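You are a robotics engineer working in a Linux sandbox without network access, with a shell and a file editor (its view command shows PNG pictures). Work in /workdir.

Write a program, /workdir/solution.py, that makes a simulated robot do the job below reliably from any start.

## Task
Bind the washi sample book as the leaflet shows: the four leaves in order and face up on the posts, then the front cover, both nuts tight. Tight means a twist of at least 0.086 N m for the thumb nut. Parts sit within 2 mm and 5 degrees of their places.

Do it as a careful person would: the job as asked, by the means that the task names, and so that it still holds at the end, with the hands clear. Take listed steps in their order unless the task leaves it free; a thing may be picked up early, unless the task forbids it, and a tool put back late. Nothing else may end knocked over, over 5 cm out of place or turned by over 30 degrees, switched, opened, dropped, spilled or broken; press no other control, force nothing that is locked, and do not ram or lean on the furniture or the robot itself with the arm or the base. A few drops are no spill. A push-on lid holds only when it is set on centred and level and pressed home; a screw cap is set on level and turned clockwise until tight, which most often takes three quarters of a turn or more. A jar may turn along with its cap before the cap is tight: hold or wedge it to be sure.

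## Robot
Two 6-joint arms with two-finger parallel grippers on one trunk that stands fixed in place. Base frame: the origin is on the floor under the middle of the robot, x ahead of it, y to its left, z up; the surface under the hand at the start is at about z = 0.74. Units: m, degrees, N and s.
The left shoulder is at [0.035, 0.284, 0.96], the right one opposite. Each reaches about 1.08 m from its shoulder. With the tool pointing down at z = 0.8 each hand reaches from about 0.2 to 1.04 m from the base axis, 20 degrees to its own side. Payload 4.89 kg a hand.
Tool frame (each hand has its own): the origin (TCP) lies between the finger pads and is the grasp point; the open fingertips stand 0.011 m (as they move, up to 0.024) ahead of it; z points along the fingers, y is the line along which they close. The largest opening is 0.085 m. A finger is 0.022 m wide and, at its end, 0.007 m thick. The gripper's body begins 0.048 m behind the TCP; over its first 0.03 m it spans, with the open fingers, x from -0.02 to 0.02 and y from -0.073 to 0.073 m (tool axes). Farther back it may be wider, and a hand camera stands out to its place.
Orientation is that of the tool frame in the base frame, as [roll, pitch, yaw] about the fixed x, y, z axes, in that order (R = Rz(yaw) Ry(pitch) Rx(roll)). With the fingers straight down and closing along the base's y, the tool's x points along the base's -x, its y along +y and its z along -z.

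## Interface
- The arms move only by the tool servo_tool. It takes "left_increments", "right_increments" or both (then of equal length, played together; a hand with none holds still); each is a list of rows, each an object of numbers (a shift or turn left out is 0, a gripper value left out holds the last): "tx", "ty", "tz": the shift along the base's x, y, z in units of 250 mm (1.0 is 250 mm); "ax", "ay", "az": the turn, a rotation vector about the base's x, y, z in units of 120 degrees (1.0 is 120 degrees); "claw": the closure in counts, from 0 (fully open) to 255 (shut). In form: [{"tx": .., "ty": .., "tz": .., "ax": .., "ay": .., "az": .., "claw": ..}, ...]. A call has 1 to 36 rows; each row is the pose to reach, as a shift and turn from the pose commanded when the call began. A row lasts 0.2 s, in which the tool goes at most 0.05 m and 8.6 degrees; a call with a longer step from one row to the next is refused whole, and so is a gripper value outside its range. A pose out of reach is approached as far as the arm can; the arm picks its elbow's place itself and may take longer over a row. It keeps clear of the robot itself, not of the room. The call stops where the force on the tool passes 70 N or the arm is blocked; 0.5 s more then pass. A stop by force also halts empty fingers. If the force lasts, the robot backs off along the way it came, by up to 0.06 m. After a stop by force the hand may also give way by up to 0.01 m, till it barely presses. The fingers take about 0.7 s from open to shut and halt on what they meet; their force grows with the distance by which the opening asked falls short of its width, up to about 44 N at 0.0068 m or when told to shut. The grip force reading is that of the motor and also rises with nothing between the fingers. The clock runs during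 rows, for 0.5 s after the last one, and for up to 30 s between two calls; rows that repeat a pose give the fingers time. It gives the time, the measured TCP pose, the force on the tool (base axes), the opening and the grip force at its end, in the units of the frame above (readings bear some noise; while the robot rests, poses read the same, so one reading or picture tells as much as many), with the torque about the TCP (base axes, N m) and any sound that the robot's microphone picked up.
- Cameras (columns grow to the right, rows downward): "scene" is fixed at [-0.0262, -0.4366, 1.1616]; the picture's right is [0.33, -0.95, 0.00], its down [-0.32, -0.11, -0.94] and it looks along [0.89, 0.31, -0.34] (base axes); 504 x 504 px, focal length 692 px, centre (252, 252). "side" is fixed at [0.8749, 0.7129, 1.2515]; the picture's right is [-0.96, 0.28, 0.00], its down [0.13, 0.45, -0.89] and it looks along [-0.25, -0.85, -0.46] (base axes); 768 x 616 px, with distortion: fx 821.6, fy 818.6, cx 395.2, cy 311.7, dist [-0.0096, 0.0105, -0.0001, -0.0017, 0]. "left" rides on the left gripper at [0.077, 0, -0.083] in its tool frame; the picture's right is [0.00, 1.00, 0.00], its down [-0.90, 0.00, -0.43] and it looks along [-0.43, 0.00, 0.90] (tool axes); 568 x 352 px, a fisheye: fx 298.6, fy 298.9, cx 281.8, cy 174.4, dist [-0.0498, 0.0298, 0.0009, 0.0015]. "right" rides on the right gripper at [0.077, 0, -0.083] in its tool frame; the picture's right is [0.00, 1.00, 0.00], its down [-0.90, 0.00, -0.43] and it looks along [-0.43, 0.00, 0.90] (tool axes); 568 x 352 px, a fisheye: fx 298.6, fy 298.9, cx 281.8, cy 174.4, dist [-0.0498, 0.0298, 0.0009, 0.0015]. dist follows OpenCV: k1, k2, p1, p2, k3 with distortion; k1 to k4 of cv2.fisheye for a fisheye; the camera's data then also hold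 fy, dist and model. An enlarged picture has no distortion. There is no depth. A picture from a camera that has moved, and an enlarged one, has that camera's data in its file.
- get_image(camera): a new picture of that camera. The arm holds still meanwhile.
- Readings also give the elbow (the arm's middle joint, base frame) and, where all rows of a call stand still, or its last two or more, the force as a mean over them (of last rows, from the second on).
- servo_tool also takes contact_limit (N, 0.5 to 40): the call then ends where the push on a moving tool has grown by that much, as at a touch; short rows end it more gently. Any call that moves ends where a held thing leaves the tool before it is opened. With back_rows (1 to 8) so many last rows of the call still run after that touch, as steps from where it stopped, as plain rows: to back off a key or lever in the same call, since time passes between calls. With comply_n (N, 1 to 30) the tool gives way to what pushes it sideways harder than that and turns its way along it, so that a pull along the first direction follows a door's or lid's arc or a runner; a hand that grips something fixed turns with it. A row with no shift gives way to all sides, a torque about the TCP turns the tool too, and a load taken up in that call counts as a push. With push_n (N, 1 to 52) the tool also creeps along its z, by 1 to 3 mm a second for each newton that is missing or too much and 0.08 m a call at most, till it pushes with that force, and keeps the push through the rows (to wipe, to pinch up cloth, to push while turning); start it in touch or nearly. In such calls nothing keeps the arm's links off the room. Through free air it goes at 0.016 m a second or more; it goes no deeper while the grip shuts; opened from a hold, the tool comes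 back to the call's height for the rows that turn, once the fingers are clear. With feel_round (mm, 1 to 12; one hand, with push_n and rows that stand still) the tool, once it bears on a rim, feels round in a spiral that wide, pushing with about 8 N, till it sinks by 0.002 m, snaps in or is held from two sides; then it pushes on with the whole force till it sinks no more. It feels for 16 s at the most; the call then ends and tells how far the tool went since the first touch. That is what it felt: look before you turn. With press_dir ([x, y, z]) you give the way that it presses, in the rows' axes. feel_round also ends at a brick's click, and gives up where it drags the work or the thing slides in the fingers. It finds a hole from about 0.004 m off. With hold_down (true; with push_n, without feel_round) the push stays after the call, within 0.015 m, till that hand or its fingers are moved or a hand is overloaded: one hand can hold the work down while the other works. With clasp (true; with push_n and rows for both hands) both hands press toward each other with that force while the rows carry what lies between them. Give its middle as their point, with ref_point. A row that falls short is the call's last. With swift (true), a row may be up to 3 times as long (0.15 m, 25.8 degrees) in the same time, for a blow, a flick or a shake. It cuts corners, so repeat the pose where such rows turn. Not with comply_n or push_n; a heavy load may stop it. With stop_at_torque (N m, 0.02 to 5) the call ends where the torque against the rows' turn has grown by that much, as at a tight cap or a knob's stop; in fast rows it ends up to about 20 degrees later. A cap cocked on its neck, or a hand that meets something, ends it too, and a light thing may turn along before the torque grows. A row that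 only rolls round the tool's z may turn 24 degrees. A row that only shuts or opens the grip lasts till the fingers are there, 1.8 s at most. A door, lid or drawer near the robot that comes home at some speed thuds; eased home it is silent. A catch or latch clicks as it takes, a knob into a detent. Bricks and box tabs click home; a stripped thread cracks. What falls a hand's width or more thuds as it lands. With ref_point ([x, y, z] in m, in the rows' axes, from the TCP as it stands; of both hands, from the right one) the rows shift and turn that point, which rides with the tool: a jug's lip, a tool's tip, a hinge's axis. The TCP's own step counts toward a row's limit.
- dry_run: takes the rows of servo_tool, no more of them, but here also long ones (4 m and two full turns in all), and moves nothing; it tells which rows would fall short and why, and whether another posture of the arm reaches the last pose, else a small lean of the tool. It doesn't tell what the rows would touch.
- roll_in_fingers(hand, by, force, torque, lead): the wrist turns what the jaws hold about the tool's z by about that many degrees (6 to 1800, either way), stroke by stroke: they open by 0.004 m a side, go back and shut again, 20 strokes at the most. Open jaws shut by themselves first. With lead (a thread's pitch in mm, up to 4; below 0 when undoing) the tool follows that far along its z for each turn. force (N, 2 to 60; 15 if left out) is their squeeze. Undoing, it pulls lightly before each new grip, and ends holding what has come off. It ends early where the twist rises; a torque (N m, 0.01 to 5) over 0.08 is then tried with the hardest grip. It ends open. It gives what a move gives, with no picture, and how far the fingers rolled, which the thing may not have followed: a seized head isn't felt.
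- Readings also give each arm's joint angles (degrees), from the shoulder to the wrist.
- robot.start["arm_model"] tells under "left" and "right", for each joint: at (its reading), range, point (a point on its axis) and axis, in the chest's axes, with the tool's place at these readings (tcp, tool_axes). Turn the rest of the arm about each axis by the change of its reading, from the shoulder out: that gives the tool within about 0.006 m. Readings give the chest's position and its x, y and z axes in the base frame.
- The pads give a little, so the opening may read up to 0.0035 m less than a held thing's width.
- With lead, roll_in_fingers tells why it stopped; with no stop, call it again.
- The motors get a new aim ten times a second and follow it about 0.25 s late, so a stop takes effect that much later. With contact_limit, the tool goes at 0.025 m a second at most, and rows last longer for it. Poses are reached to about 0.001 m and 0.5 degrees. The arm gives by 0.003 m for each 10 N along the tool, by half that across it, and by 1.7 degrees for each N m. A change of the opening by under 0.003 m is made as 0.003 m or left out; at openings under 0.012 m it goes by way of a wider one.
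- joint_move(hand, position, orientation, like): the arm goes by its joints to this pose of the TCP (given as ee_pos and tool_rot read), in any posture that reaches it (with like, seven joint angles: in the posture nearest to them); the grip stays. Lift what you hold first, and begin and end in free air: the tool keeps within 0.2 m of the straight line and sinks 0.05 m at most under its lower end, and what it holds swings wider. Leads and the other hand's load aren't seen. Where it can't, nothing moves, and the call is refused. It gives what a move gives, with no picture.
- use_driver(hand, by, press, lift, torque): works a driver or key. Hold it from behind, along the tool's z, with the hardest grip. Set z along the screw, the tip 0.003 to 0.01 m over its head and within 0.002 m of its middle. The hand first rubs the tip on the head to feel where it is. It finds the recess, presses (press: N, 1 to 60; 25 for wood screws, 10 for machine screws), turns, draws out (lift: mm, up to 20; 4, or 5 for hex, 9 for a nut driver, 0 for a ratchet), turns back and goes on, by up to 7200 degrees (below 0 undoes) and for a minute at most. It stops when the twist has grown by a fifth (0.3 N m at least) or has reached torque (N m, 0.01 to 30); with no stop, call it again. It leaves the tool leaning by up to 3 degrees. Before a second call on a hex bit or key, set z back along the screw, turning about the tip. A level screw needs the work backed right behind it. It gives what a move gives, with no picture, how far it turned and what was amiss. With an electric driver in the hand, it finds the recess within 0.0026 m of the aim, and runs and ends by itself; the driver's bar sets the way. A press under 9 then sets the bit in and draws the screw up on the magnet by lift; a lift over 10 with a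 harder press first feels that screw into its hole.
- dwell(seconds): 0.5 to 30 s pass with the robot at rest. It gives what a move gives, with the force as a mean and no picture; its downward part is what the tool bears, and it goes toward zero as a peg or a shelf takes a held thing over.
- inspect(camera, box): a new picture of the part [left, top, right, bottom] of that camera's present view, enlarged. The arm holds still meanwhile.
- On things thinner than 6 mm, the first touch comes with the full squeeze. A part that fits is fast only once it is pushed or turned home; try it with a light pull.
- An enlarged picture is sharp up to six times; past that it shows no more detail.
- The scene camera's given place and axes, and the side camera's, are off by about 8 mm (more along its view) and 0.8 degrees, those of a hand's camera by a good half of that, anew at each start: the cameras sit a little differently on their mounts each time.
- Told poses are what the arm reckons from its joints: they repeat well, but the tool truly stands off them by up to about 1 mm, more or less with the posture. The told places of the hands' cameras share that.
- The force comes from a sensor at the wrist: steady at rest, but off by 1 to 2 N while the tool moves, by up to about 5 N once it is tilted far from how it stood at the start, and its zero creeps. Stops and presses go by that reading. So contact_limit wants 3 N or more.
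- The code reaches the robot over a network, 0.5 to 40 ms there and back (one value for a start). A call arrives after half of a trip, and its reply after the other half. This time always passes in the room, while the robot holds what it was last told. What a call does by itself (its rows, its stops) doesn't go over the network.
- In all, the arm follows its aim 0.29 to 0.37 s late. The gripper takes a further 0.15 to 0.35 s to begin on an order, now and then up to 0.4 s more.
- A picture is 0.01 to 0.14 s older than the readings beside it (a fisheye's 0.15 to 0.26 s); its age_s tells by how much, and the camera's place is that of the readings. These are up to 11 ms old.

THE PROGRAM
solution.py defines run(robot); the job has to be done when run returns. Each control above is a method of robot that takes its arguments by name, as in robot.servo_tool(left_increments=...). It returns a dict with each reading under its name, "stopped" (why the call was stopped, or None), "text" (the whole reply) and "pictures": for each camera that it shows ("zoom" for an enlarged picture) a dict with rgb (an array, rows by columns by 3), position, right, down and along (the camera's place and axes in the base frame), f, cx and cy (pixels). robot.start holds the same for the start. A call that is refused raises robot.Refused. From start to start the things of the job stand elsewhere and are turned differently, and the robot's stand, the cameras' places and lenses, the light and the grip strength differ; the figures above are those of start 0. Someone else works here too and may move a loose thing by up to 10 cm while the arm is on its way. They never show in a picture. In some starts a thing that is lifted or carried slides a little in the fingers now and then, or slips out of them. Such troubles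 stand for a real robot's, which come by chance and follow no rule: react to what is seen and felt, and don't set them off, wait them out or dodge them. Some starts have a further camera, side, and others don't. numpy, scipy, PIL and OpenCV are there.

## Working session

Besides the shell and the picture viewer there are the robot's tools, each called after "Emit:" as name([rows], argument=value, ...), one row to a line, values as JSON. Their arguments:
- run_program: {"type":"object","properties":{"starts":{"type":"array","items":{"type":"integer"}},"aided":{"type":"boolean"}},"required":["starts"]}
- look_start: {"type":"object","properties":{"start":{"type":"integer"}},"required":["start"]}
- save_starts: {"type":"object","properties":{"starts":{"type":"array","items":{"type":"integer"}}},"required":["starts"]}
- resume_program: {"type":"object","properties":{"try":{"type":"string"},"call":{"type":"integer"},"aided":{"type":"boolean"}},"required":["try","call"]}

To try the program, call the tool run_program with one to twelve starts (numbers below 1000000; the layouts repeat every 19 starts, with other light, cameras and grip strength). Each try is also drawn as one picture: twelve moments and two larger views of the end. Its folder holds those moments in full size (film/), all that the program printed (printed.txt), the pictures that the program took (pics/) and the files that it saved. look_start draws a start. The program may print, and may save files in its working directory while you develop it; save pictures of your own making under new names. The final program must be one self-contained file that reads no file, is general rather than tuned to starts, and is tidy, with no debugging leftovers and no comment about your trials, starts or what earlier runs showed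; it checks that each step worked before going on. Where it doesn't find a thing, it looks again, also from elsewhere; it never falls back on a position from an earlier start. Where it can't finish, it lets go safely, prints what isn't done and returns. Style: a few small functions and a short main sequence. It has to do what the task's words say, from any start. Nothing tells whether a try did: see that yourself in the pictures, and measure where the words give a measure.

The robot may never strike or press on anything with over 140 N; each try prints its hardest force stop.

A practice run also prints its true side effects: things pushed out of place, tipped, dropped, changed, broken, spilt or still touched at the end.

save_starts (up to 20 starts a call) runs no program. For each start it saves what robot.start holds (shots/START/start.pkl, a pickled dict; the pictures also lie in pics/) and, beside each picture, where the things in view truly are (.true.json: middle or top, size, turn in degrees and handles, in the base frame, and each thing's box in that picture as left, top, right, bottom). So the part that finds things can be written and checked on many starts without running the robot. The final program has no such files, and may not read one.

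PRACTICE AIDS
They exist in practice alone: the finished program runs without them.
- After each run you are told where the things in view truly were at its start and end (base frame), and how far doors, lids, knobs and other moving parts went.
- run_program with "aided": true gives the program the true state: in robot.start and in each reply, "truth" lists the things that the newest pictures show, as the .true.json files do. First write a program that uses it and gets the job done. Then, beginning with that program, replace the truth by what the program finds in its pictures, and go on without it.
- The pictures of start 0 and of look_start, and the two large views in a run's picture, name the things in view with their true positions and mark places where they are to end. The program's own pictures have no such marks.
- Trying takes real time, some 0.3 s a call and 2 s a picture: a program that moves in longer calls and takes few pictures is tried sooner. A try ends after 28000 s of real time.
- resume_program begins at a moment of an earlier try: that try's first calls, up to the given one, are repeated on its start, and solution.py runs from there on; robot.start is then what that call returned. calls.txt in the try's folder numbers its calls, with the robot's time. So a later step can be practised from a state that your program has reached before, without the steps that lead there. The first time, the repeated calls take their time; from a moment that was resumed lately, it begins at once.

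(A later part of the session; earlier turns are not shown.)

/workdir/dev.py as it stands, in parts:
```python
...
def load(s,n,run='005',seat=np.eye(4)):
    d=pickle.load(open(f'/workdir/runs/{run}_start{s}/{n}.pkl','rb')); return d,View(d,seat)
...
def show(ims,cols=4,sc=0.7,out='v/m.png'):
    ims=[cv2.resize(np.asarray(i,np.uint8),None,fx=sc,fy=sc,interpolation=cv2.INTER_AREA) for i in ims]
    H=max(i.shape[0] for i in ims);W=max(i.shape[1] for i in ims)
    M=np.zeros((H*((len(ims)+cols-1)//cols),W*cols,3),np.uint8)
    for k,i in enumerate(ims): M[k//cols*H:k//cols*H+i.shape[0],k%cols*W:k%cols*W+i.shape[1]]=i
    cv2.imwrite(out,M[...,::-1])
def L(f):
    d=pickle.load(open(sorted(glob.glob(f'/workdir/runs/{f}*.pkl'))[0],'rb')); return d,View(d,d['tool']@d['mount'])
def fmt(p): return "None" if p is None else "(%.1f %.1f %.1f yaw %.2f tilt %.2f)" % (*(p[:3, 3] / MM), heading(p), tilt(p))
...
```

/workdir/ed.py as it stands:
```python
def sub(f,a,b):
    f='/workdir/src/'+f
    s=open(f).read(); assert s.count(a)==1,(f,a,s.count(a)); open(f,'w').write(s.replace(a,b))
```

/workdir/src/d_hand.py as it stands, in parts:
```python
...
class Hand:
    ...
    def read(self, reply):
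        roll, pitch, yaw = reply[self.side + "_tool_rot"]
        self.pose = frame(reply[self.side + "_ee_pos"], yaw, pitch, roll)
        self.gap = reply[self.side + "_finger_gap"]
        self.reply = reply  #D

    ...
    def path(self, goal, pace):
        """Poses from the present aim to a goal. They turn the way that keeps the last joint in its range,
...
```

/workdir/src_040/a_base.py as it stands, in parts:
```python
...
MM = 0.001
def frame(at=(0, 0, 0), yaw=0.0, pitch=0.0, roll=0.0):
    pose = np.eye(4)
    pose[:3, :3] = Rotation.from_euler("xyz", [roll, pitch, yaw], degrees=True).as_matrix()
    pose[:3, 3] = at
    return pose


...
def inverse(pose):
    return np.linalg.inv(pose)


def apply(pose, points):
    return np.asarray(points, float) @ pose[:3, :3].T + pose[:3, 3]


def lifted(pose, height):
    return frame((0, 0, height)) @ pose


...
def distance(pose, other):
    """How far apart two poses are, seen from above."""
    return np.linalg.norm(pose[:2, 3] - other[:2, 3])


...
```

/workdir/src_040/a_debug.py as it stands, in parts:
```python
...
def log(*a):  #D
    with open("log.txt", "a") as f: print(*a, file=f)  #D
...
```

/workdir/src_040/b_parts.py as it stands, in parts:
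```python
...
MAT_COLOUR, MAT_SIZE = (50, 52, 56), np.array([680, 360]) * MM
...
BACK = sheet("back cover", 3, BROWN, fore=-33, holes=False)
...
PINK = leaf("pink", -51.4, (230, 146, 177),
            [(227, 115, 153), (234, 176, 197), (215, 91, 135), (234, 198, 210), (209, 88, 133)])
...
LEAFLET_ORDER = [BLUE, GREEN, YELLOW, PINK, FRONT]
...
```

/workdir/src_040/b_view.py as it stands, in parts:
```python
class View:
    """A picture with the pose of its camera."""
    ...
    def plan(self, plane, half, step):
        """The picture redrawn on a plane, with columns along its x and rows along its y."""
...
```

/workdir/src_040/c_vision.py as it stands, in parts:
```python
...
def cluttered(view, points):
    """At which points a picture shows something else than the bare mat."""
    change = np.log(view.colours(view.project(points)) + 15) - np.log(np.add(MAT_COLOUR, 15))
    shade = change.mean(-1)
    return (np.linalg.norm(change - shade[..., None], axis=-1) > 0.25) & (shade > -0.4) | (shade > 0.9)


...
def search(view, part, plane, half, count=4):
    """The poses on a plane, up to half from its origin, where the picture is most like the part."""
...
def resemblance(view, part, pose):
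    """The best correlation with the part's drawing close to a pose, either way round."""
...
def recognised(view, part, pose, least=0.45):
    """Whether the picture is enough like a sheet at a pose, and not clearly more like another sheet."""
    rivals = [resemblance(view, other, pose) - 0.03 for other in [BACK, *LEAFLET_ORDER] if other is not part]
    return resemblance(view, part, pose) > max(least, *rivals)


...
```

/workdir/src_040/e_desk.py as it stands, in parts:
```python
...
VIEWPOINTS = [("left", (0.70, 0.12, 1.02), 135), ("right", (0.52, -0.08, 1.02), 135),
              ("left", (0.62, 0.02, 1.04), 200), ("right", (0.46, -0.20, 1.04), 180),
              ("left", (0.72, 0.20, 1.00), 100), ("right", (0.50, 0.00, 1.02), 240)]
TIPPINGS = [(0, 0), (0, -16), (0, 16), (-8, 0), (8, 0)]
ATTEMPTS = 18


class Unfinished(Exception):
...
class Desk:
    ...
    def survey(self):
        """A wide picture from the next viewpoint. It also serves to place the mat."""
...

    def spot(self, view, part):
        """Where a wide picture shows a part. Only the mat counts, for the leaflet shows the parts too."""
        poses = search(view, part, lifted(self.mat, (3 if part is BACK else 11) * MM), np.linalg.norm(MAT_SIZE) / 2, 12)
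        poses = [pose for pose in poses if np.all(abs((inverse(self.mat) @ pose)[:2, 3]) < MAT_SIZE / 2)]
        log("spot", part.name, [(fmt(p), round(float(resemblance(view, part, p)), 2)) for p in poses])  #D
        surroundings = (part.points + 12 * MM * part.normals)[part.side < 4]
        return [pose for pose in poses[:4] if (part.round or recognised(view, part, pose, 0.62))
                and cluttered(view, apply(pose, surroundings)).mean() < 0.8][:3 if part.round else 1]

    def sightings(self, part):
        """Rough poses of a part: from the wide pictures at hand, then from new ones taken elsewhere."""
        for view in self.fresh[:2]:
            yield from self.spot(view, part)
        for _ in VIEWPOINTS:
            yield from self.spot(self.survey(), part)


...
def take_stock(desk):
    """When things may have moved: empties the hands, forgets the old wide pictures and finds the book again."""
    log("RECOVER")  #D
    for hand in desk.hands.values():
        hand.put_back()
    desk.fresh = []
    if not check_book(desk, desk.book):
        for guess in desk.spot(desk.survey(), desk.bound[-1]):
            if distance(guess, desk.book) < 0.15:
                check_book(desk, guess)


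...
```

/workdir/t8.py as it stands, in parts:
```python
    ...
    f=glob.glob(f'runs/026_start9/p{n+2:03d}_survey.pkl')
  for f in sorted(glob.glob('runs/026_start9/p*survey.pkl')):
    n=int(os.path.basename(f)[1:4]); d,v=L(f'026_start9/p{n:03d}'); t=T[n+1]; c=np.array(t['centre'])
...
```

```bash
cd /workdir && cat src/g_nuts.py; cat t15.py dev.py e9.py e2.py build.sh final.sh st.sh
```

```text
# ---------------------------------------------------------------- screwing on the nuts

NUT_BITE = 6.5 * MM
PITCH = 0.8 * MM
TIGHT = 0.125


def post_tip(desk, hole):
    return apply(desk.book, hole + [0, 0, POST_HEIGHT])


def places_on_cover(desk):
    return [desk.book @ frame(at) for at in grid([-45, 0, 45], [0])]


def over_nut(nut):
    """Where the TCP is when the fingers hold a nut by its upper part."""
    return nut[:3, 3] + [0, 0, finger_length(NUT.width) - NUT_BITE]


def see_nut(view, guess):
    """An upright nut's pose close to a guess, or None."""
    nut, shares = fit_nut(view, guess)
    log("  nut", fmt(guess), "->", fmt(nut), shares)  #D
    return nut if shares.min() > 0.6 else None


def floor_under(desk, hand, pose):
    """The level frame under a pose: on the front cover, or else on the mat."""
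    return hand.level(frame(pose[:3, 3]), desk.height() if desk.over_stack(pose) else 0)


def look_down(desk, hand, guess, other_post):
    """Looks at a place from straight above; gives the picture, and a nut that is not on the other post or None."""
    floor = floor_under(desk, hand, guess)
    desk.travel(hand, hand.twisted(floor[:3, 3] + [0, 0, 0.17], 0) @ frame(pitch=25) @ frame(-hand.mount[:3, 3]))
    view = hand.look(apply(floor, 4 * NUT.points))
    return view, next((nut for nut in nuts_below(view, floor, 35 * MM) if distance(nut, other_post) > 6 * MM), None)


def find_nut(desk, hole, suspects):
    """Looks for a nut for a post, first at the suspected places; gives the hand, its picture and the nut's pose."""
    other_post = desk.book @ frame(hole * [-1, 1, 1])
    for guess in itertools.chain(suspects, desk.sightings(NUT), places_on_cover(desk)):
        if distance(guess, other_post) < 14 * MM:
            continue
        stations = guess[:3, 3], post_tip(desk, hole)
        hand = min(desk.hands.values(), key=lambda hand: hand.strain(
            [book_viewpoint(desk, hand, desk.book), *(hand.twisted(at, 0) for at in stations)]))
        view, nut = look_down(desk, hand, guess, other_post)
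        if nut is not None and distance(nut, guess) > 12 * MM:
            view, nut = look_down(desk, hand, nut, other_post)
        if nut is not None:
            return hand, view, nut
    raise Unfinished("no nut was found")


def axis_heading(nut):
    """Where the flat face of a lying nut looks."""
    return np.degrees(np.arctan2(nut[1, 2], nut[0, 2]))


def plan_nut_grip(desk, hand, view, nut):
    """Where the fingers have most room to take a nut: the pose it would have standing, the tool's, and its width."""
    def cost(yaw, width, offset):
        tool = downward(top, yaw) @ frame((offset * MM, 0, 0))
        beside_nut = np.outer([-1, 1], width / 2 / MM + np.array([4, 8, 12])).flat
        return (obstruction(desk, view, apply(tool, grid(range(-12, 13, 4), list(beside_nut))))
                + abs(hand.posture(tool)[2]) / 2000 + abs(offset) / 150 + (hand.strain([tool]) > 1))

    top = floor_under(desk, hand, nut @ frame((0, 0, -NUT.thickness / 2)))[:3, 3] + [0, 0, NUT.thickness]
    if tilt(nut) < 45:
        ways = [(heading(hand.twisted(top, twist)), NUT.width) for twist in range(-165, 166, 15)]
    else:
        ways = [(axis_heading(nut) + 90 * k, NUT.thickness if k % 2 else NUT.width) for k in range(4)]
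    choices = [(*way, offset) for way in ways for offset in (0, -6, 6)]
    yaw, width, offset = min(choices, key=lambda choice: cost(*choice))
    log("nutgrip %.0f %.0f %d cost %.2f" % (yaw, width / MM, offset, cost(yaw, width, offset)))  #D
    return frame(top, yaw), downward(over_nut(frame(top)), yaw) @ frame((offset * MM, 0, 0)), width


def stands_upright(hand, nut):
    """Seen aslant, a nut's bore lies in the middle of its rim only if its flat face is up."""
    view = hand.look(apply(nut, 3 * NUT.points))
    return any(see_nut(view, lifted(nut, rise * MM)) is not None for rise in (0, 6, -6))


def pick_nut(hand, place, tool, width, home):
    hand.move(lifted(tool, 20 * MM), width + PLAY, rest=1)
    hand.lower(20 * MM, 5 * MM)
    return hand.take(place, width, home)


def tip_over(desk, nut, yaw):
    """Gives a nut that lies on its side or upside down a quarter turn toward upright."""
    def tool(height, yaw, lean):
        return (downward(middle + [0, 0, height], yaw) @ frame(pitch=lean)
                @ frame((-3 * MM, 0, 1 * MM - finger_length(NUT.width))))

    lying = tilt(nut) > 45
    middle = apply(nut, (0, 0, -KNURL / 2 if lying else KNURL / 2 - NUT.thickness))
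    grip = tool(0, axis_heading(nut) if lying else yaw, -30)
    hand, release = min(((hand, tool(CARRY, heading(hand.twisted(middle, twist)), 50))
                         for hand in desk.hands.values() for twist in (-90, 90)),
                        key=lambda choice: choice[0].strain([grip, choice[1]]))
    log("TIP", hand.side, fmt(nut), "%.2f" % hand.strain([grip, release]))  #D
    desk.travel(hand, lifted(grip, 30 * MM), NUT.width + PLAY)
    hand.lower(30 * MM, 4 * MM)
    if hand.take(frame(middle), NUT.width, frame(middle)) and hand.carry(release @ hand.held):
        hand.lower(hand.clearance(hand.pose), 3 * MM)
        hand.let_go()


def set_nut(desk, hand, hole):
    """Sets the held nut on a post and lets it go; gives its pose there, or None."""
    viewpoint = book_viewpoint(desk, hand, desk.book)
    if not hand.carry(viewpoint @ hand.held):
        return None
    if not see_book(desk, hand, hand.look(apply(hand.level(desk.book, desk.height()), 1.3 * BACK.points)), desk.book):
        return None
    tip, length = post_tip(desk, hole), BACK.thickness + POST_HEIGHT - desk.height()
    for _ in range(4):
        if not hand.carry(frame(tip, heading(viewpoint)) @ frame((-16 * MM, 0, NUT.thickness + 6 * MM))):
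            return None
        view = hand.look(np.r_[apply(hand.pose @ hand.held, NUT.points), tip + NUT.points])
        nut, (found, margin) = see_nut(view, hand.pose @ hand.held), find_post(view, tip, length)
        log("  post", (found - tip) / MM, "margin %.2f" % margin)  #D
        if nut is None or margin < 1.4:
            return None
        tip = found
        hand.held = inverse(hand.pose) @ nut @ frame(yaw=heading(viewpoint) - heading(nut))
        log("held", fmt(hand.held))  #D
        hand.aim_load(frame(tip + [0, 0, NUT.thickness + 2.5 * MM], heading(viewpoint)))
        hand.lower(8 * MM, 1.5 * MM)
        nut = hand.pose @ hand.held
        sunk = tip[2] + NUT.thickness - nut[2, 3]
        log("set", "sunk %.2f" % (sunk / MM), (nut[:2, 3] - tip[:2]) / MM, sense(hand))  #D
        if hand.holding() and sunk > 1 * MM:
            hand.let_go()
            return nut
        hand.rise(hand.aim[2, 3] + 6 * MM)
    return None


def stroke(hand, nut, gap, press, degrees, step, torque):
    """Turns a nut once by the wrist. The press keeps the book from turning along. True if the torque was reached."""
    hand.move(downward(over_nut(nut), heading(hand.aim)), rest=1)
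    hand.set_gap(gap)
    hand.play([lifted(hand.aim, -press)] * 2)
    log("  pressed", fmt(hand.pose), sense(hand))  #D
    start = heading(hand.pose)  #D
    hand.roll(degrees, step, PITCH, stop_at_torque=torque)
    reached = "torque" in hand.stop
    log("  turned %.0f" % ((start - heading(hand.pose)) % 360), reached, fmt(hand.pose), sense(hand))  #D
    hand.play([hand.pose] * 4, NUT.width + PLAY)
    return reached


def screw_down(desk, hand, nut):
    """Runs a nut down its post and tightens it; true once it is seen to be seated and has twice borne the torque."""
    seat = hand.mat + desk.height() + NUT.thickness
    seated, proofs, misses = False, 0, 0
    for _ in range(30):
        hand.move(downward(over_nut(nut), heading(hand.aim)), NUT.width + PLAY)
        for twist in (155, 100, 45):
            hand.roll(hand.posture(hand.aim)[2] - twist, 23)
            hand.move(hand.aim, rest=1)
            seen = see_nut(hand.look(apply(nut, 1.3 * NUT.points)), levelled(nut))
            if seen is not None:
                break
        if seen is None or tilt(seen) > 12:
            return False
        nut = seen
        log("nut over seat %.2f" % ((nut[2, 3] - seat) / MM), "seated", seated, "proofs", proofs)  #D
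        if nut[2, 3] > seat + 2.5 * MM:
            seated, proofs = False, 0
        if proofs == 2:
            return True
        if not seated:
            seated = stroke(hand, nut, NUT.width - SQUEEZE, 4.5 * MM, twist + 150, 8.5, 0.06)
        elif stroke(hand, nut, 0, 7 * MM, 45, 3, TIGHT if misses < 4 else 0.85 * TIGHT):
            proofs += 1
        else:
            misses += 1
            seated = misses % 2 == 1
    return False


def fasten(desk, hole):
    """Screws a nut onto a post. A nut that has fallen over is first brought to a free place and set upright there."""
    suspects = []
    for _ in desk.attempts():
        hand, view, found = find_nut(desk, hole, suspects)
        place, tool, width = plan_nut_grip(desk, hand, view, found)
        home = desk.homes.setdefault(NUT, place)
        desk.travel(hand, lifted(tool, 35 * MM), 50 * MM)
        upright, on_post = tilt(found) < 45 and stands_upright(hand, place), None
        if not upright and distance(place, home) < 25 * MM:
            tip_over(desk, found, heading(place))
        elif upright and distance(place, desk.book @ frame(hole)) < 4 * MM:
            on_post = lifted(place, 4 * MM)
        elif pick_nut(hand, place, tool, width, home) and upright:
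            on_post = set_nut(desk, hand, hole)
        tight = on_post is not None and screw_down(desk, hand, on_post)
        last_place = hand.pose
        take_stock(desk)
        if tight:
            return
        suspects = [last_place, *places_on_cover(desk)] if upright else [home, place]
    raise Unfinished("a nut could not be screwed tight")
import glob,re,collections,numpy as np
S=collections.defaultdict(list); SP=collections.defaultdict(list)
for f in sorted(glob.glob('/workdir/runs/03[0-7]_*/log.txt')):
    ctx=None; best={}
    for l in list(open(f))+['  pic 0 end']:
        if l.startswith('  pic'):
            for k,v in best.items(): S[k].append(v+(f.split('/')[-2],pic))
            best={}; pic=l.split()[1]; ctx=l.split()[2]
        m=re.match(r'  measure (\w+) \w+ \(.*?\) \[(.*?)\] like (\S+) (\w+)',l)
        if m:
            sh=np.array(m[2].split(),float)
            if np.sort(sh[:4])[1]>0.5 and sh.mean()>0.6:
                k=(ctx,m[1]); v=(float(m[3]),m[4],round(sh.mean(),2))
                if k not in best or v[2]>best[k][2]: best[k]=v
for k in sorted(S):
    v=sorted(S[k]); a=np.array([x[0] for x in v])
    print(k,len(v),'p5 %.2f med %.2f'%(np.percentile(a,5),np.median(a)),'rej',sum(x[1]=='False' for x in v),[(x[0],x[1][0],x[3][1:3]+'_'+x[3][9:],x[4]) for x in v[:3]])
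import pickle,time,glob,os,sys
for f in ('a_base','b_parts','b_view','c_vision'): exec(open(f'/workdir/src/{f}.py').read())
np.set_printoptions(precision=2,suppress=True,linewidth=200)
PARTS={'back':BACK,'blue':BLUE,'green':GREEN,'yellow':YELLOW,'pink':PINK,'front':FRONT,'thumb':NUT}
def load(s,n,run='005',seat=np.eye(4)):
    d=pickle.load(open(f'/workdir/runs/{run}_start{s}/{n}.pkl','rb')); return d,View(d,seat)
def tpose(t):
    k=t['name'].split()[0]
    z={'back':.751}.get(k,t['foot_top_z'][1])
    return frame([*t['centre'][:2],z],t['yaw'])@frame((0,0.004*(k not in('front','thumb')),0))
def overlay(v,P,pose,img=None,col=(255,0,0)):
    img=np.ascontiguousarray(v.picture['rgb']).copy() if img is None else img
    for p in v.project(apply(pose,P.points)):
        if np.all(abs(p)<5000): cv2.circle(img,tuple(np.round(p*16).astype(int).tolist()),14,col,-1,cv2.LINE_AA,4)
    return img
def show(ims,cols=4,sc=0.7,out='v/m.png'):
    ims=[cv2.resize(np.asarray(i,np.uint8),None,fx=sc,fy=sc,interpolation=cv2.INTER_AREA) for i in ims]
    H=max(i.shape[0] for i in ims);W=max(i.shape[1] for i in ims)
    M=np.zeros((H*((len(ims)+cols-1)//cols),W*cols,3),np.uint8)
    for k,i in enumerate(ims): M[k//cols*H:k//cols*H+i.shape[0],k%cols*W:k%cols*W+i.shape[1]]=i
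    cv2.imwrite(out,M[...,::-1])
def L(f):
    d=pickle.load(open(sorted(glob.glob(f'/workdir/runs/{f}*.pkl'))[0],'rb')); return d,View(d,d['tool']@d['mount'])
def fmt(p): return "None" if p is None else "(%.1f %.1f %.1f yaw %.2f tilt %.2f)" % (*(p[:3, 3] / MM), heading(p), tilt(p))
def crop(v,tip,found=None,half=7*MM,step=0.06*MM,r=1.5*MM):
    i=np.clip(v.plan(frame(tip),half,step),0,255).astype(np.uint8)
    if found is not None:
        c=(found-tip)[:2]/step+len(i)//2
        cv2.circle(i,tuple(np.round(c*16).astype(int).tolist()),int(r/step*16),(255,0,0),1,cv2.LINE_AA,4)
    return i
exec(open('/workdir/xr.py').read())
def run(robot):
    desk=resumed(robot,RUN,bound=BOUND)
    check_book(desk,desk.book)
    part=LEAFLET_ORDER[BOUND]
    import re
    m=re.search(r'measure %s \((\S+) (\S+) (\S+) yaw (\S+)'%part.name,open(f'/workdir/runs/{RUN}/log.txt').read())
    desk.homes[part]=frame(np.array([m[1],m[2],m[3]],float)*MM,float(m[4]))
    try:
        bind(desk,part)
        print('done')
    except (Unfinished, robot.Refused) as trouble:
        print("Not finished:", trouble); log('! ',trouble)
    for hand in desk.hands.values():
        hand.put_back(); hand.park()
ATTEMPTS=8
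RUN,BOUND='042_start76',2
SEED=23
exec(open('/workdir/slippy.py').read())
def run(robot):
    desk = Desk(Slippy(robot,0.7,['pick_sheet'],55))
    try:
        prepare(desk)
        for part in LEAFLET_ORDER:
            bind(desk, part)
        print("done")
    except (Unfinished, robot.Refused) as trouble:
        print("Not finished:", trouble); log('! ',trouble)
    for hand in desk.hands.values():
        hand.put_back()
        hand.park()
#!/bin/bash
cd /workdir; cat src/a_base.py src/a_debug.py src/b_parts.py src/b_view.py src/c_vision.py src/d_hand.py src/e_desk.py src/f_sheets.py $(ls src/g_*.py 2>/dev/null) ${1:-src/h_main.py} > solution.py; python3 -m py_compile solution.py && wc -l solution.py
#!/bin/bash
cd /workdir; ./build.sh >/dev/null; grep -v '#D$' solution.py > /tmp/final.py; cp /tmp/final.py solution.py; python3 -m py_compile solution.py && wc -l solution.py
#!/bin/bash
# one-line-per-event summary
for d in "$@"; do echo "== $d"; python3 - $d <<'P'
import sys,re
L=open(f'/workdir/runs/{sys.argv[1]}/log.txt').read().split('\n')
o=[]
for l in L:
    if l.startswith('calib'): o.append('cal%s(%s)'%(l[6],l.split('[')[-1].split()[1] if l.split('[')[-1].split() else ''))
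    elif l.startswith('plan'): w=l.split(); o.append('| %s %s%s/%s@%s'%(w[1],w[3][0],w[4],w[5],w[6]))
    elif l.startswith('held') and '->' in l:
        a,b=[[float(x) for x in re.findall(r'-?\d+\.\d+',p)] for p in l.split('->')]
        if abs(a[4]-b[4])>1.5 or max(abs(a[i]-b[i]) for i in range(3))>1.5: o.append('slide(%.0f,%.0f,%.0fdeg)'%(b[0]-a[0],b[2]-a[2],b[4]-a[4]))
    elif l.startswith('held'):
        a=[float(x) for x in re.findall(r'-?\d+\.\d+',l)]; o.append('h(%.1f,%.1f,%.1f,%.0f)'%(a[0],a[1],a[2],a[4]))
    elif l.startswith('lowered'): o.append('low'+l.split()[1])
    elif l.startswith('gripped nut') and abs(float(l.split()[2]))<=1.8: o.append('| nut')
    elif l.startswith('set sunk'): o.append('sunk'+l.split()[2])
    elif l.startswith('  turned'): w=l.split(); o.append('.' if w[2]=='False' and int(w[1])>290 else w[1]+w[2][0])
    elif l.startswith('nut over') and l.endswith('proofs 2'): o.append('seat'+l.split()[3])
    elif 'held thing left' in l: o.append('SLIP@'+l.split()[2])
    elif 'SHORT' in l: o.append('SHORT@'+l.split()[2])
    elif 'STOP' in l and 'as much as was asked' not in l and 'torque grew' not in l: o.append('STOP@'+l.split()[2])
    elif l.startswith('TIP'): o.append('TIP'+l.split()[8][:2])
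    elif l.startswith('RECOVER'): o.append('R')
    elif l[:4] in ('PUSH','ROOM'): o.append(l[:4]+','.join(l[4:].replace('[',' ').replace(']',' ').split()))
    elif l.startswith('gripped') and abs(float(l.split()[2]))>1.8: o.append('MISS')
    elif l.startswith('!'): o.append(l)
print(' '.join(o).replace('. .','..').replace('. .','..'))
P
done
```

View /workdir/v/m.png

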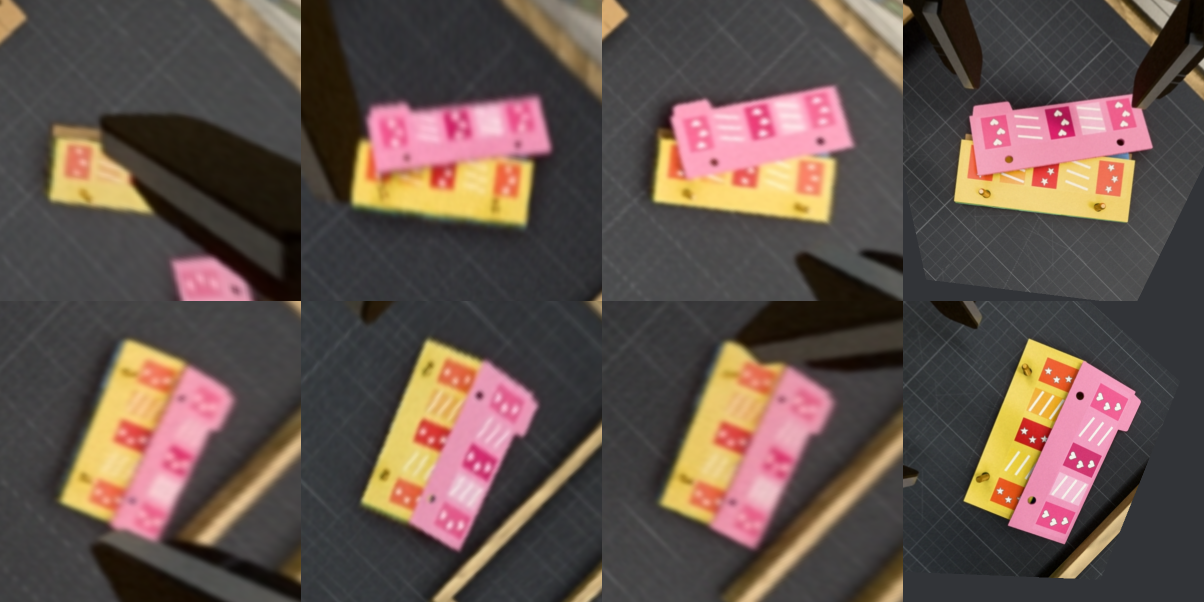

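```bash
cd /workdir && nproc && grep -n "spot pink" runs/047_start10/log.txt | tail -8; grep -n "spot pink" runs/047_start19/log.txt | tail -8; grep "^mat" runs/047_start10/log.txt | tail -1;  grep "^mat" runs/047_start19/log.txt | tail -1; ls runs/047_start10/*survey.pkl; ls runs/047_start19/*survey.pkl; ls runs/047_start10; cat xr.py slippy.py
```

```text
2
106:spot pink leaf [('(759.6 210.0 759.1 yaw 45.00 tilt 0.00)', 0.77), ('(651.0 -71.4 759.1 yaw 5.00 tilt 0.00)', 0.72)]
122:spot pink leaf [('(748.4 148.2 758.7 yaw -105.00 tilt 0.00)', 0.73), ('(517.8 -154.9 758.7 yaw 45.00 tilt 0.00)', 0.65)]
139:spot pink leaf [('(690.1 -25.1 759.1 yaw -5.00 tilt 0.00)', 0.57), ('(678.0 12.2 759.1 yaw 10.00 tilt 0.00)', 0.49)]
142:spot pink leaf [('(691.8 -30.0 758.7 yaw -10.00 tilt 0.00)', 0.6), ('(678.6 9.2 758.7 yaw 10.00 tilt 0.00)', 0.5)]
145:spot pink leaf [('(515.6 -157.0 759.1 yaw 45.00 tilt 0.00)', 0.63), ('(689.3 -26.6 759.1 yaw -10.00 tilt 0.00)', 0.58), ('(678.0 12.2 759.1 yaw 10.00 tilt 0.00)', 0.49)]
148:spot pink leaf [('(515.6 -157.0 758.7 yaw 45.00 tilt 0.00)', 0.66), ('(688.8 -29.5 758.7 yaw -10.00 tilt 0.00)', 0.6), ('(675.6 8.7 758.7 yaw 10.00 tilt 0.00)', 0.5)]
151:spot pink leaf [('(688.8 -29.5 759.1 yaw -10.00 tilt 0.00)', 0.61), ('(675.6 8.7 759.1 yaw 10.00 tilt 0.00)', 0.49)]
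154:spot pink leaf [('(517.8 -154.9 758.7 yaw 45.00 tilt 0.00)', 0.65)]
123:spot pink leaf [('(573.7 -239.1 759.4 yaw 44.00 tilt 0.00)', 0.66)]
126:spot pink leaf [('(825.8 109.5 758.8 yaw -106.00 tilt 0.00)', 0.86), ('(759.2 -12.6 758.8 yaw 114.00 tilt 0.00)', 0.71)]
151:spot pink leaf [('(790.6 1.8 759.4 yaw -61.00 tilt 0.00)', 0.56), ('(754.9 -17.7 759.4 yaw 114.00 tilt 0.00)', 0.51)]
154:spot pink leaf [('(573.6 -243.4 758.8 yaw 44.00 tilt 0.00)', 0.65), ('(795.9 4.7 758.8 yaw -61.00 tilt 0.00)', 0.59), ('(756.5 -13.8 758.8 yaw 114.00 tilt 0.00)', 0.49)]
157:spot pink leaf [('(574.1 -240.1 759.4 yaw 49.00 tilt 0.00)', 0.66), ('(789.2 4.5 759.4 yaw -61.00 tilt 0.00)', 0.58), ('(753.7 -15.0 759.4 yaw 114.00 tilt 0.00)', 0.49)]
160:spot pink leaf [('(793.2 3.3 758.8 yaw -61.00 tilt 0.00)', 0.57), ('(576.4 -242.0 758.8 yaw -131.00 tilt 0.00)', 0.52)]
163:spot pink leaf [('(575.8 -237.0 759.4 yaw 44.00 tilt 0.00)', 0.66)]
166:spot pink leaf [('(793.6 6.1 758.8 yaw 114.00 tilt 0.00)', 0.59)]
mat (642.9 21.2 747.7 yaw 45.00 tilt 0.00)
mat (702.0 -61.0 747.8 yaw 44.00 tilt 0.00)
runs/047_start10/p001_survey.pkl
runs/047_start10/p012_survey.pkl
runs/047_start10/p021_survey.pkl
runs/047_start10/p027_survey.pkl
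runs/047_start10/p030_survey.pkl
runs/047_start10/p031_survey.pkl
runs/047_start10/p032_survey.pkl
runs/047_start10/p033_survey.pkl
runs/047_start10/p034_survey.pkl
runs/047_start10/p035_survey.pkl
runs/047_start19/p001_survey.pkl
runs/047_start19/p012_survey.pkl
runs/047_start19/p018_survey.pkl
runs/047_start19/p027_survey.pkl
runs/047_start19/p028_survey.pkl
runs/047_start19/p032_survey.pkl
runs/047_start19/p033_survey.pkl
runs/047_start19/p034_survey.pkl
runs/047_start19/p035_survey.pkl
runs/047_start19/p036_survey.pkl
runs/047_start19/p037_survey.pkl
calls.txt
film
film.png
log.txt
p001_survey.pkl
p002_calibrate.pkl
p003_calibrate.pkl
p004_calibrate.pkl
p005_calibrate.pkl
p006_calibrate.pkl
p007_calibrate.pkl
p008_calibrate.pkl
p009_calibrate.pkl
p010_calibrate.pkl
p011_calibrate.pkl
p012_survey.pkl
p013_find_sheet.pkl
p014_thread_sheet.pkl
p015_see_bound.pkl
p016_find_sheet.pkl
p017_thread_sheet.pkl
p018_see_bound.pkl
p019_find_sheet.pkl
p020_check_book.pkl
p021_survey.pkl
p022_find_sheet.pkl
p023_thread_sheet.pkl
p024_see_bound.pkl
p025_find_sheet.pkl
p026_check_book.pkl
p027_survey.pkl
p028_find_sheet.pkl
p029_check_book.pkl
p030_survey.pkl
p031_survey.pkl
p032_survey.pkl
p033_survey.pkl
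p034_survey.pkl
p035_survey.pkl
pics
printed.txt
solution.py
def resumed(robot, run, book=None, bound=0):
    import glob
    for s in ('left','right'):
        robot.start.setdefault("pictures",{})[s]=robot.get_image(camera=s)["pictures"][s]
    desk=Desk(robot)
    for f in sorted(glob.glob(f'/workdir/runs/{run}/p*.pkl')):
        if 'calibrate' in f: continue
        d=pickle.load(open(f,'rb')); h=desk.hands[d['side']]; h.mount,h.mat=d['mount'],d['mat']
    import re
    txt=open(f'/workdir/runs/{run}/log.txt').read()
    for s,h in desk.hands.items():
        m=re.search(r'calib %s \[(.*?)\] \[(.*?)\] \((\S+) (\S+) (\S+) yaw (\S+)'%s,txt)
        first=pickle.load(open([f for f in sorted(glob.glob(f'/workdir/runs/{run}/p*calibrate.pkl')) if pickle.load(open(f,'rb'))['side']==s][0],'rb'))
        h.mount=first['mount']@screw(np.r_[np.array(m[1].split(),float)*MM,np.radians(np.array(m[2].split(),float))]); h.mat=float(m[5])*MM-3*MM
        desk.book=frame(np.array([m[3],m[4],m[5]],float)*MM,float(m[6]))
    if book is not None: desk.book=book
    desk.bound=[BACK,*LEAFLET_ORDER[:bound]]
    return desk
def st(h,tag): log(tag,h.reply['time'],fmt(h.pose),sense(h))
class Slippy:
    """Practice only: opens the fingers at a random moment of a carry."""
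    def __init__(self, robot, chance, names, span=70):
        self.robot, self.chance, self.names, self.span = robot, chance, names, span
        self.rng = np.random.default_rng(int(abs(robot.start["left_ee_pos"][0]) * 1e4) + SEED)
        self.left, self.claw = None, {}
    def __getattr__(self, name): return getattr(self.robot, name)
    def servo_tool(self, **kw):
        key = next(k for k in kw if k.endswith("_increments")); rows = kw[key]
        stack, f = [], sys._getframe()
        while f: stack.append(f.f_code.co_name); f = f.f_back
        if "claw" in rows[0]:
            self.claw[key] = rows[0]["claw"]; self.left = None
            if "take" in stack and any(n in stack for n in self.names) and self.rng.random() < self.chance: self.left = int(self.rng.integers(6, self.span))
        elif self.left is not None and "put_back" not in stack:
            if self.left < len(rows) and "contact_limit" not in kw:
                k = self.left; self.left = None
                rows = [dict(r) for r in rows[:k + 3]]; rows[k]["claw"] = max(self.claw[key] - 40, 0)
                self.robot.servo_tool(**{key: rows})
                reply = dict(self.robot.servo_tool(**{key: [dict(claw=self.claw[key])] * 3}))
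                reply["stopped"] = "DROP the held thing left the tool"
                return reply
            self.left = max(self.left - len(rows), 0) if "contact_limit" not in kw else None
        return self.robot.servo_tool(**kw)
```

```bash
cd /workdir && cat > t20.py <<'E'
exec(open('dev.py').read())
import re,itertools
ims=[]
def cands(view,mat,part):
    poses = search(view, part, lifted(mat, (3 if part is BACK else 11) * MM), np.linalg.norm(MAT_SIZE) / 2, 12)
    poses = [pose for pose in poses if np.all(abs((inverse(mat) @ pose)[:2, 3]) < MAT_SIZE / 2)]
    sur = (part.points + 12 * MM * part.normals)[part.side < 4]
    return [(p,resemblance(view,part,p),recognised(view,part,p,0.0),cluttered(view, apply(p, sur)).mean()) for p in poses[:4]]
n=0
for run in sorted(sum([glob.glob(f'runs/{a}_start*') for a in sys.argv[1].split(',')],[])):
    if not os.path.exists(run+'/log.txt'): continue
    txt=open(run+'/log.txt').read()
    mats=re.findall(r'^mat \((\S+) (\S+) (\S+) yaw (\S+)',txt,re.M)
    for f,m in zip(sorted(glob.glob(run+'/p*survey.pkl')),mats):
        d=pickle.load(open(f,'rb')); v=View(d,d['tool']@d['mount']); mat=frame(np.array(m[:3],float)*MM,float(m[3]))
        for part in [BACK]+LEAFLET_ORDER:
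            c=cands(v,mat,part); n+=1
            old=[x for x in c if x[2] and x[1]>0.62 and x[3]<0.8][:1]
            new=[x for x in c if x[2] and x[1]>0.45 and x[3]<0.8][:1]
            if new and (not old or distance(old[0][0],new[0][0])>0.01):
                print(len(ims),f[5:],part.name,fmt(new[0][0]),'%.2f %.2f'%(new[0][1],new[0][3]),'REPLACES' if old else '')
                im=np.clip(v.plan(new[0][0],0.1,0.0012),0,255).astype(np.uint8).copy()
                cv2.putText(im,'%d %s %.2f'%(len(ims),part.name[:5],new[0][1]),(2,12),0,0.45,(255,255,255),1)
                ims.append(im)
print(n)
show(ims[:96],12,0.8,out='v/m%s.png'%sys.argv[2])
E
(timeout 560 python3 t20.py 047 a > /tmp/a.txt &) ; timeout 560 python3 t20.py 041,042 b > /tmp/b.txt; sleep 20; wc -l /tmp/a.txt /tmp/b.txt; grep -c REPL /tmp/a.txt /tmp/b.txt; tail -n1 /tmp/a.txt /tmp/b.txt
```

```text
0 /tmp/a.txt
0 /tmp/b.txt
0 total
/tmp/a.txt:0
/tmp/b.txt:0
==> /tmp/a.txt <==

==> /tmp/b.txt <==
```

```bash
cd /workdir && ps aux | grep t20 | head; ls runs/047_*/p*survey.pkl | wc -l; ls runs/04[12]_*/p*survey.pkl | wc -l; cat > /tmp/tt.py <<'E'
exec(open('dev.py').read())
d,v=L('047_start10/p031')
t=time.time(); search(v,PINK,frame((.643,.021,.759),45),np.linalg.norm(MAT_SIZE)/2,12); print(time.time()-t)
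E
python3 /tmp/tt.py; OMP_NUM_THREADS=1 python3 /tmp/tt.py
```

```text
agent    12787  0.0  0.0   4320  2652 ?        S    14:29   0:00 grep t20
99
154
0.9276392459869385
0.9261155128479004
```

```bash
cd /workdir && (nohup python3 -u t20.py 047 a > /tmp/a.txt 2>&1 &) ; (nohup python3 -u t20.py 041,042 b > /tmp/b.txt 2>&1 &); grep -n "inspect\|get_image" runs/047_start10/calls.txt | sed -n '27,31p' | cut -c1-150; grep -n "inspect\|get_image" runs/047_start19/calls.txt | sed -n '29,33p' | cut -c1-150; ls runs/047_start19 | grep pkl | tail -12
```

```text
108:108 237.3 s get_image
111:111 245.5 s inspect
122:122 270.4 s inspect
126:126 279.7 s get_image
129:129 288.1 s get_image
119:119 258.5 s inspect
125:125 274.4 s inspect
131:131 288.6 s inspect
135:135 299.5 s get_image
138:138 307.7 s get_image
p026_check_book.pkl
p027_survey.pkl
p028_survey.pkl
p029_find_sheet.pkl
p030_thread_sheet.pkl
p031_check_book.pkl
p032_survey.pkl
p033_survey.pkl
p034_survey.pkl
p035_survey.pkl
p036_survey.pkl
p037_survey.pkl
```

```bash
sleep 570; cat /tmp/a.txt | cut -c1-140 | head -70
```

```text
0 047_start0/p021_survey.pkl yellow leaf (937.6 -81.6 759.4 yaw -56.00 tilt 0.00) 0.53 0.42 
1 047_start0/p033_survey.pkl blue leaf (755.6 -12.8 758.8 yaw 119.00 tilt 0.00) 0.60 0.18 
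2 047_start0/p040_survey.pkl yellow leaf (937.6 -81.6 759.4 yaw -56.00 tilt 0.00) 0.61 0.37 
3 047_start0/p040_survey.pkl front cover (589.5 -240.0 759.4 yaw -121.00 tilt 0.00) 0.62 0.20 
4 047_start0/p043_survey.pkl blue leaf (753.2 -17.1 758.8 yaw 114.00 tilt 0.00) 0.52 0.28 
5 047_start0/p043_survey.pkl front cover (619.5 -213.5 758.8 yaw -36.00 tilt 0.00) 0.48 0.20 
6 047_start0/p052_survey.pkl green leaf (755.9 -15.8 758.8 yaw 114.00 tilt 0.00) 0.52 0.24 
7 047_start0/p055_survey.pkl green leaf (755.9 -15.8 759.4 yaw 114.00 tilt 0.00) 0.59 0.20 
8 047_start0/p059_survey.pkl back cover (779.3 -58.2 750.8 yaw 109.00 tilt 0.00) 0.57 0.00 
9 047_start0/p059_survey.pkl yellow leaf (774.6 -63.0 758.8 yaw 109.00 tilt 0.00) 0.55 0.04 
10 047_start0/p071_survey.pkl pink leaf (755.0 -6.4 758.8 yaw 114.00 tilt 0.00) 0.52 0.25 
11 047_start1/p024_survey.pkl pink leaf (790.2 245.9 759.6 yaw 55.00 tilt 0.00) 0.55 0.33 
12 047_start1/p027_survey.pkl green leaf (689.2 47.1 757.9 yaw -110.00 tilt 0.00) 0.59 0.35 
13 047_start1/p030_survey.pkl green leaf (687.5 39.8 759.6 yaw -110.00 tilt 0.00) 0.57 0.28 
14 047_start10/p027_survey.pkl yellow leaf (628.9 -9.3 758.7 yaw -125.00 tilt 0.00) 0.50 0.03 
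15 047_start10/p030_survey.pkl pink leaf (690.0 -25.1 759.1 yaw -5.00 tilt 0.00) 0.57 0.41 
16 047_start10/p031_survey.pkl pink leaf (691.7 -30.1 758.7 yaw -10.00 tilt 0.00) 0.60 0.46 
17 047_start10/p031_survey.pkl front cover (541.4 -132.5 758.7 yaw -130.00 tilt 0.00) 0.52 0.39 
18 047_start10/p032_survey.pkl pink leaf (689.3 -26.6 759.1 yaw -10.00 tilt 0.00) 0.58 0.43 
19 047_start10/p033_survey.pkl pink leaf (688.8 -29.5 758.7 yaw -10.00 tilt 0.00) 0.60 0.45 
20 047_start10/p034_survey.pkl pink leaf (688.8 -29.5 759.1 yaw -10.00 tilt 0.00) 0.61 0.44 
21 047_start12/p032_survey.pkl front cover (623.3 -221.1 759.7 yaw -35.00 tilt 0.00) 0.51 0.22 
22 047_start13/p027_survey.pkl yellow leaf (989.6 50.5 758.9 yaw -104.00 tilt 0.00) 0.58 0.62 
23 047_start14/p001_survey.pkl yellow leaf (956.1 135.7 759.0 yaw -140.00 tilt 0.00) 0.55 0.39 
24 047_start14/p012_survey.pkl pink leaf (825.4 261.6 759.0 yaw 45.00 tilt 0.00) 0.58 0.74 
25 047_start14/p021_survey.pkl blue leaf (706.9 98.4 759.0 yaw -140.00 tilt 0.00) 0.51 0.03 
26 047_start16/p001_survey.pkl green leaf (564.4 -335.9 759.0 yaw -135.00 tilt 0.00) 0.54 0.36 
27 047_start16/p001_survey.pkl front cover (498.7 -270.1 759.0 yaw -135.00 tilt 0.00) 0.61 0.50 
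28 047_start16/p012_survey.pkl green leaf (570.6 -312.7 758.7 yaw -140.00 tilt 0.00) 0.54 0.13 
29 047_start16/p015_survey.pkl yellow leaf (884.7 -8.4 758.9 yaw -135.00 tilt 0.00) 0.56 0.50 
30 047_start16/p035_survey.pkl front cover (561.9 -170.7 758.7 yaw -75.00 tilt 0.00) 0.58 0.23 
31 047_start16/p043_survey.pkl pink leaf (661.5 -69.0 758.7 yaw 55.00 tilt 0.00) 0.59 0.00 
32 047_start19/p018_survey.pkl front cover (578.4 -239.8 758.8 yaw -131.00 tilt 0.00) 0.59 0.64 
33 047_start19/p027_survey.pkl yellow leaf (770.4 -62.5 759.4 yaw 104.00 tilt 0.00) 0.50 0.02 
34 047_start19/p028_survey.pkl front cover (596.4 -223.6 758.8 yaw -131.00 tilt 0.00) 0.54 0.13 
35 047_start19/p032_survey.pkl pink leaf (790.6 1.9 759.4 yaw -61.00 tilt 0.00) 0.56 0.39 
36 047_start19/p032_survey.pkl front cover (630.3 -221.3 759.4 yaw -41.00 tilt 0.00) 0.51 0.24 
37 047_start19/p033_survey.pkl pink leaf (795.9 4.8 758.8 yaw -61.00 tilt 0.00) 0.59 0.35 
38 047_start19/p034_survey.pkl pink leaf (789.2 4.5 759.4 yaw -61.00 tilt 0.00) 0.58 0.43 
39 047_start19/p035_survey.pkl pink leaf (793.3 3.3 758.8 yaw -61.00 tilt 0.00) 0.57 0.40 
40 047_start19/p037_survey.pkl pink leaf (793.6 6.1 758.8 yaw 114.00 tilt 0.00) 0.59 0.41 
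41 047_start19/p037_survey.pkl front cover (596.4 -223.6 758.8 yaw -131.00 tilt 0.00) 0.55 0.15 
```

```bash
cd /workdir; ps aux | grep t20 | grep -v grep | wc -l; wc -l /tmp/a.txt /tmp/b.txt; grep -c REPL /tmp/a.txt /tmp/b.txt; tail -n 3 /tmp/a.txt /tmp/b.txt | cut -c1-140; ls -la v/ma.png v/mb.png
```

```text
1
  46 /tmp/a.txt
  42 /tmp/b.txt
  88 total
/tmp/a.txt:0
/tmp/b.txt:0
==> /tmp/a.txt <==
43 047_start7/p027_survey.pkl green leaf (705.6 118.6 760.1 yaw 145.00 tilt 0.00) 0.58 0.19 
44 047_start7/p028_survey.pkl green leaf (707.3 121.1 758.3 yaw 145.00 tilt 0.00) 0.54 0.33 
594

==> /tmp/b.txt <==
39 042_start76/p093_survey.pkl front cover (587.0 -249.0 759.2 yaw -116.00 tilt 0.00) 0.62 0.22 
40 042_start76/p096_survey.pkl front cover (616.0 -217.0 758.7 yaw -36.00 tilt 0.00) 0.51 0.24 
41 042_start77/p047_survey.pkl front cover (681.8 70.0 758.7 yaw 45.00 tilt 0.00) 0.58 0.01 
-rw-r--r-- 1 agent agent 1114920 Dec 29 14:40 v/ma.pngls: cannot access 'v/mb.png': No such file or directory
```

View /workdir/v/ma.png

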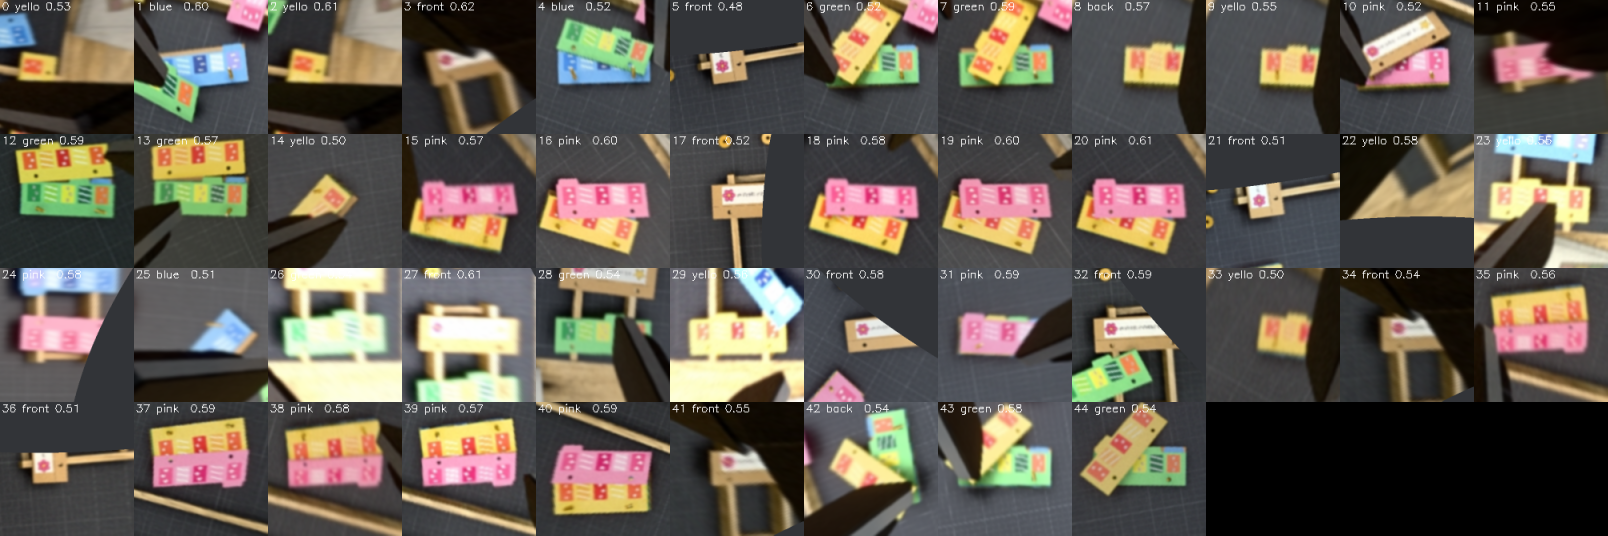

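```bash
cd /workdir && pkill -f t20.py; python3 - <<'E'
from ed import sub
sub('e_desk.py','''ATTEMPTS = 18
''','''ATTEMPTS = 18
CLEAR, DOUBTFUL = 0.62, 0.45  # how much a wide picture has to resemble a sheet
''')
sub('e_desk.py','def spot(self, view, part):','def spot(self, view, part, least):')
sub('e_desk.py','recognised(view, part, pose, 0.62))','recognised(view, part, pose, least))')
sub('e_desk.py','''        """Rough poses of a part: from the wide pictures at hand, then from new ones taken elsewhere."""
        for view in self.fresh[:2]:
            yield from self.spot(view, part)
        for _ in VIEWPOINTS:
            yield from self.spot(self.survey(), part)
''','''        """Rough poses of a part: from the wide pictures at hand, then from new ones taken elsewhere."""
        for view in self.fresh[:2]:
            yield from self.spot(view, part, CLEAR)
        for least in [CLEAR] * 2 + [DOUBTFUL] * len(VIEWPOINTS):
            yield from self.spot(self.survey(), part, least)
''')
sub('e_desk.py','desk.spot(desk.survey(), desk.bound[-1]):','desk.spot(desk.survey(), desk.bound[-1], DOUBTFUL):')
E
sed -i "s/^RUN,BOUND=.*/RUN,BOUND='047_start10',3/" e9.py; ./build.sh e9.py; sed -n '118,124p' runs/047_start10/calls.txt | cut -c1-120
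```

```text
1236 solution.py
118 261.7 s servo_tool
119 262.5 s servo_tool
120 266.4 s servo_tool
121 270.4 s servo_tool
122 270.4 s inspect
123 272.4 s servo_tool
124 276.0 s servo_tool
```

Emit:
resume_program(try="047_start10", call=122)

```text
start 10: the program ran to its end; ended at 538 s after 120 calls; force stops 0; side effects: none; picture: runs/048_start10/film.png
truly, at the start (base frame, m): back cover middle [0.678, 0.005, 0.758], turned 7.0 degrees; blue sample leaf middle [0.819, 0.149, 0.763], turned -133.0 degrees; green sample leaf middle [0.578, -0.217, 0.763], turned -138.0 degrees; yellow sample leaf middle [0.884, 0.086, 0.763], turned -137.0 degrees; pink sample leaf middle [0.755, 0.212, 0.763], turned -132.0 degrees; front cover middle [0.517, -0.157, 0.763], turned -133.0 degrees; thumb nut middle [0.484, -0.061, 0.753], turned -135.0 degrees; thumb nut middle [0.439, -0.108, 0.753], turned -135.0 degrees; long leaf rest middle [0.822, 0.146, 0.755], turned -135.0 degrees; sample book leaflet middle [0.761, -0.279, 0.873], turned -136.0 degrees; black work mat middle [0.643, 0.021, 0.744], turned -135.0 degrees; short leaf rest middle [0.549, -0.188, 0.755], turned -135.0 degrees
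truly, at the end (base frame, m): back cover middle [0.677, 0.006, 0.758], turned 7.0 degrees; blue sample leaf middle [0.677, 0.005, 0.752], turned 6.0 degrees; green sample leaf middle [0.677, 0.006, 0.754], turned 7.0 degrees; yellow sample leaf middle [0.677, 0.006, 0.756], turned 7.0 degrees; pink sample leaf middle [0.677, 0.006, 0.758], turned 7.0 degrees; front cover middle [0.517, -0.157, 0.763], turned -133.0 degrees; thumb nut middle [0.484, -0.061, 0.753], turned -135.0 degrees; thumb nut middle [0.439, -0.108, 0.753], turned -135.0 degrees; short leaf rest middle [0.549, -0.188, 0.755], turned -135.0 degrees; sample book leaflet middle [0.761, -0.279, 0.873], turned -136.0 degrees
done
```

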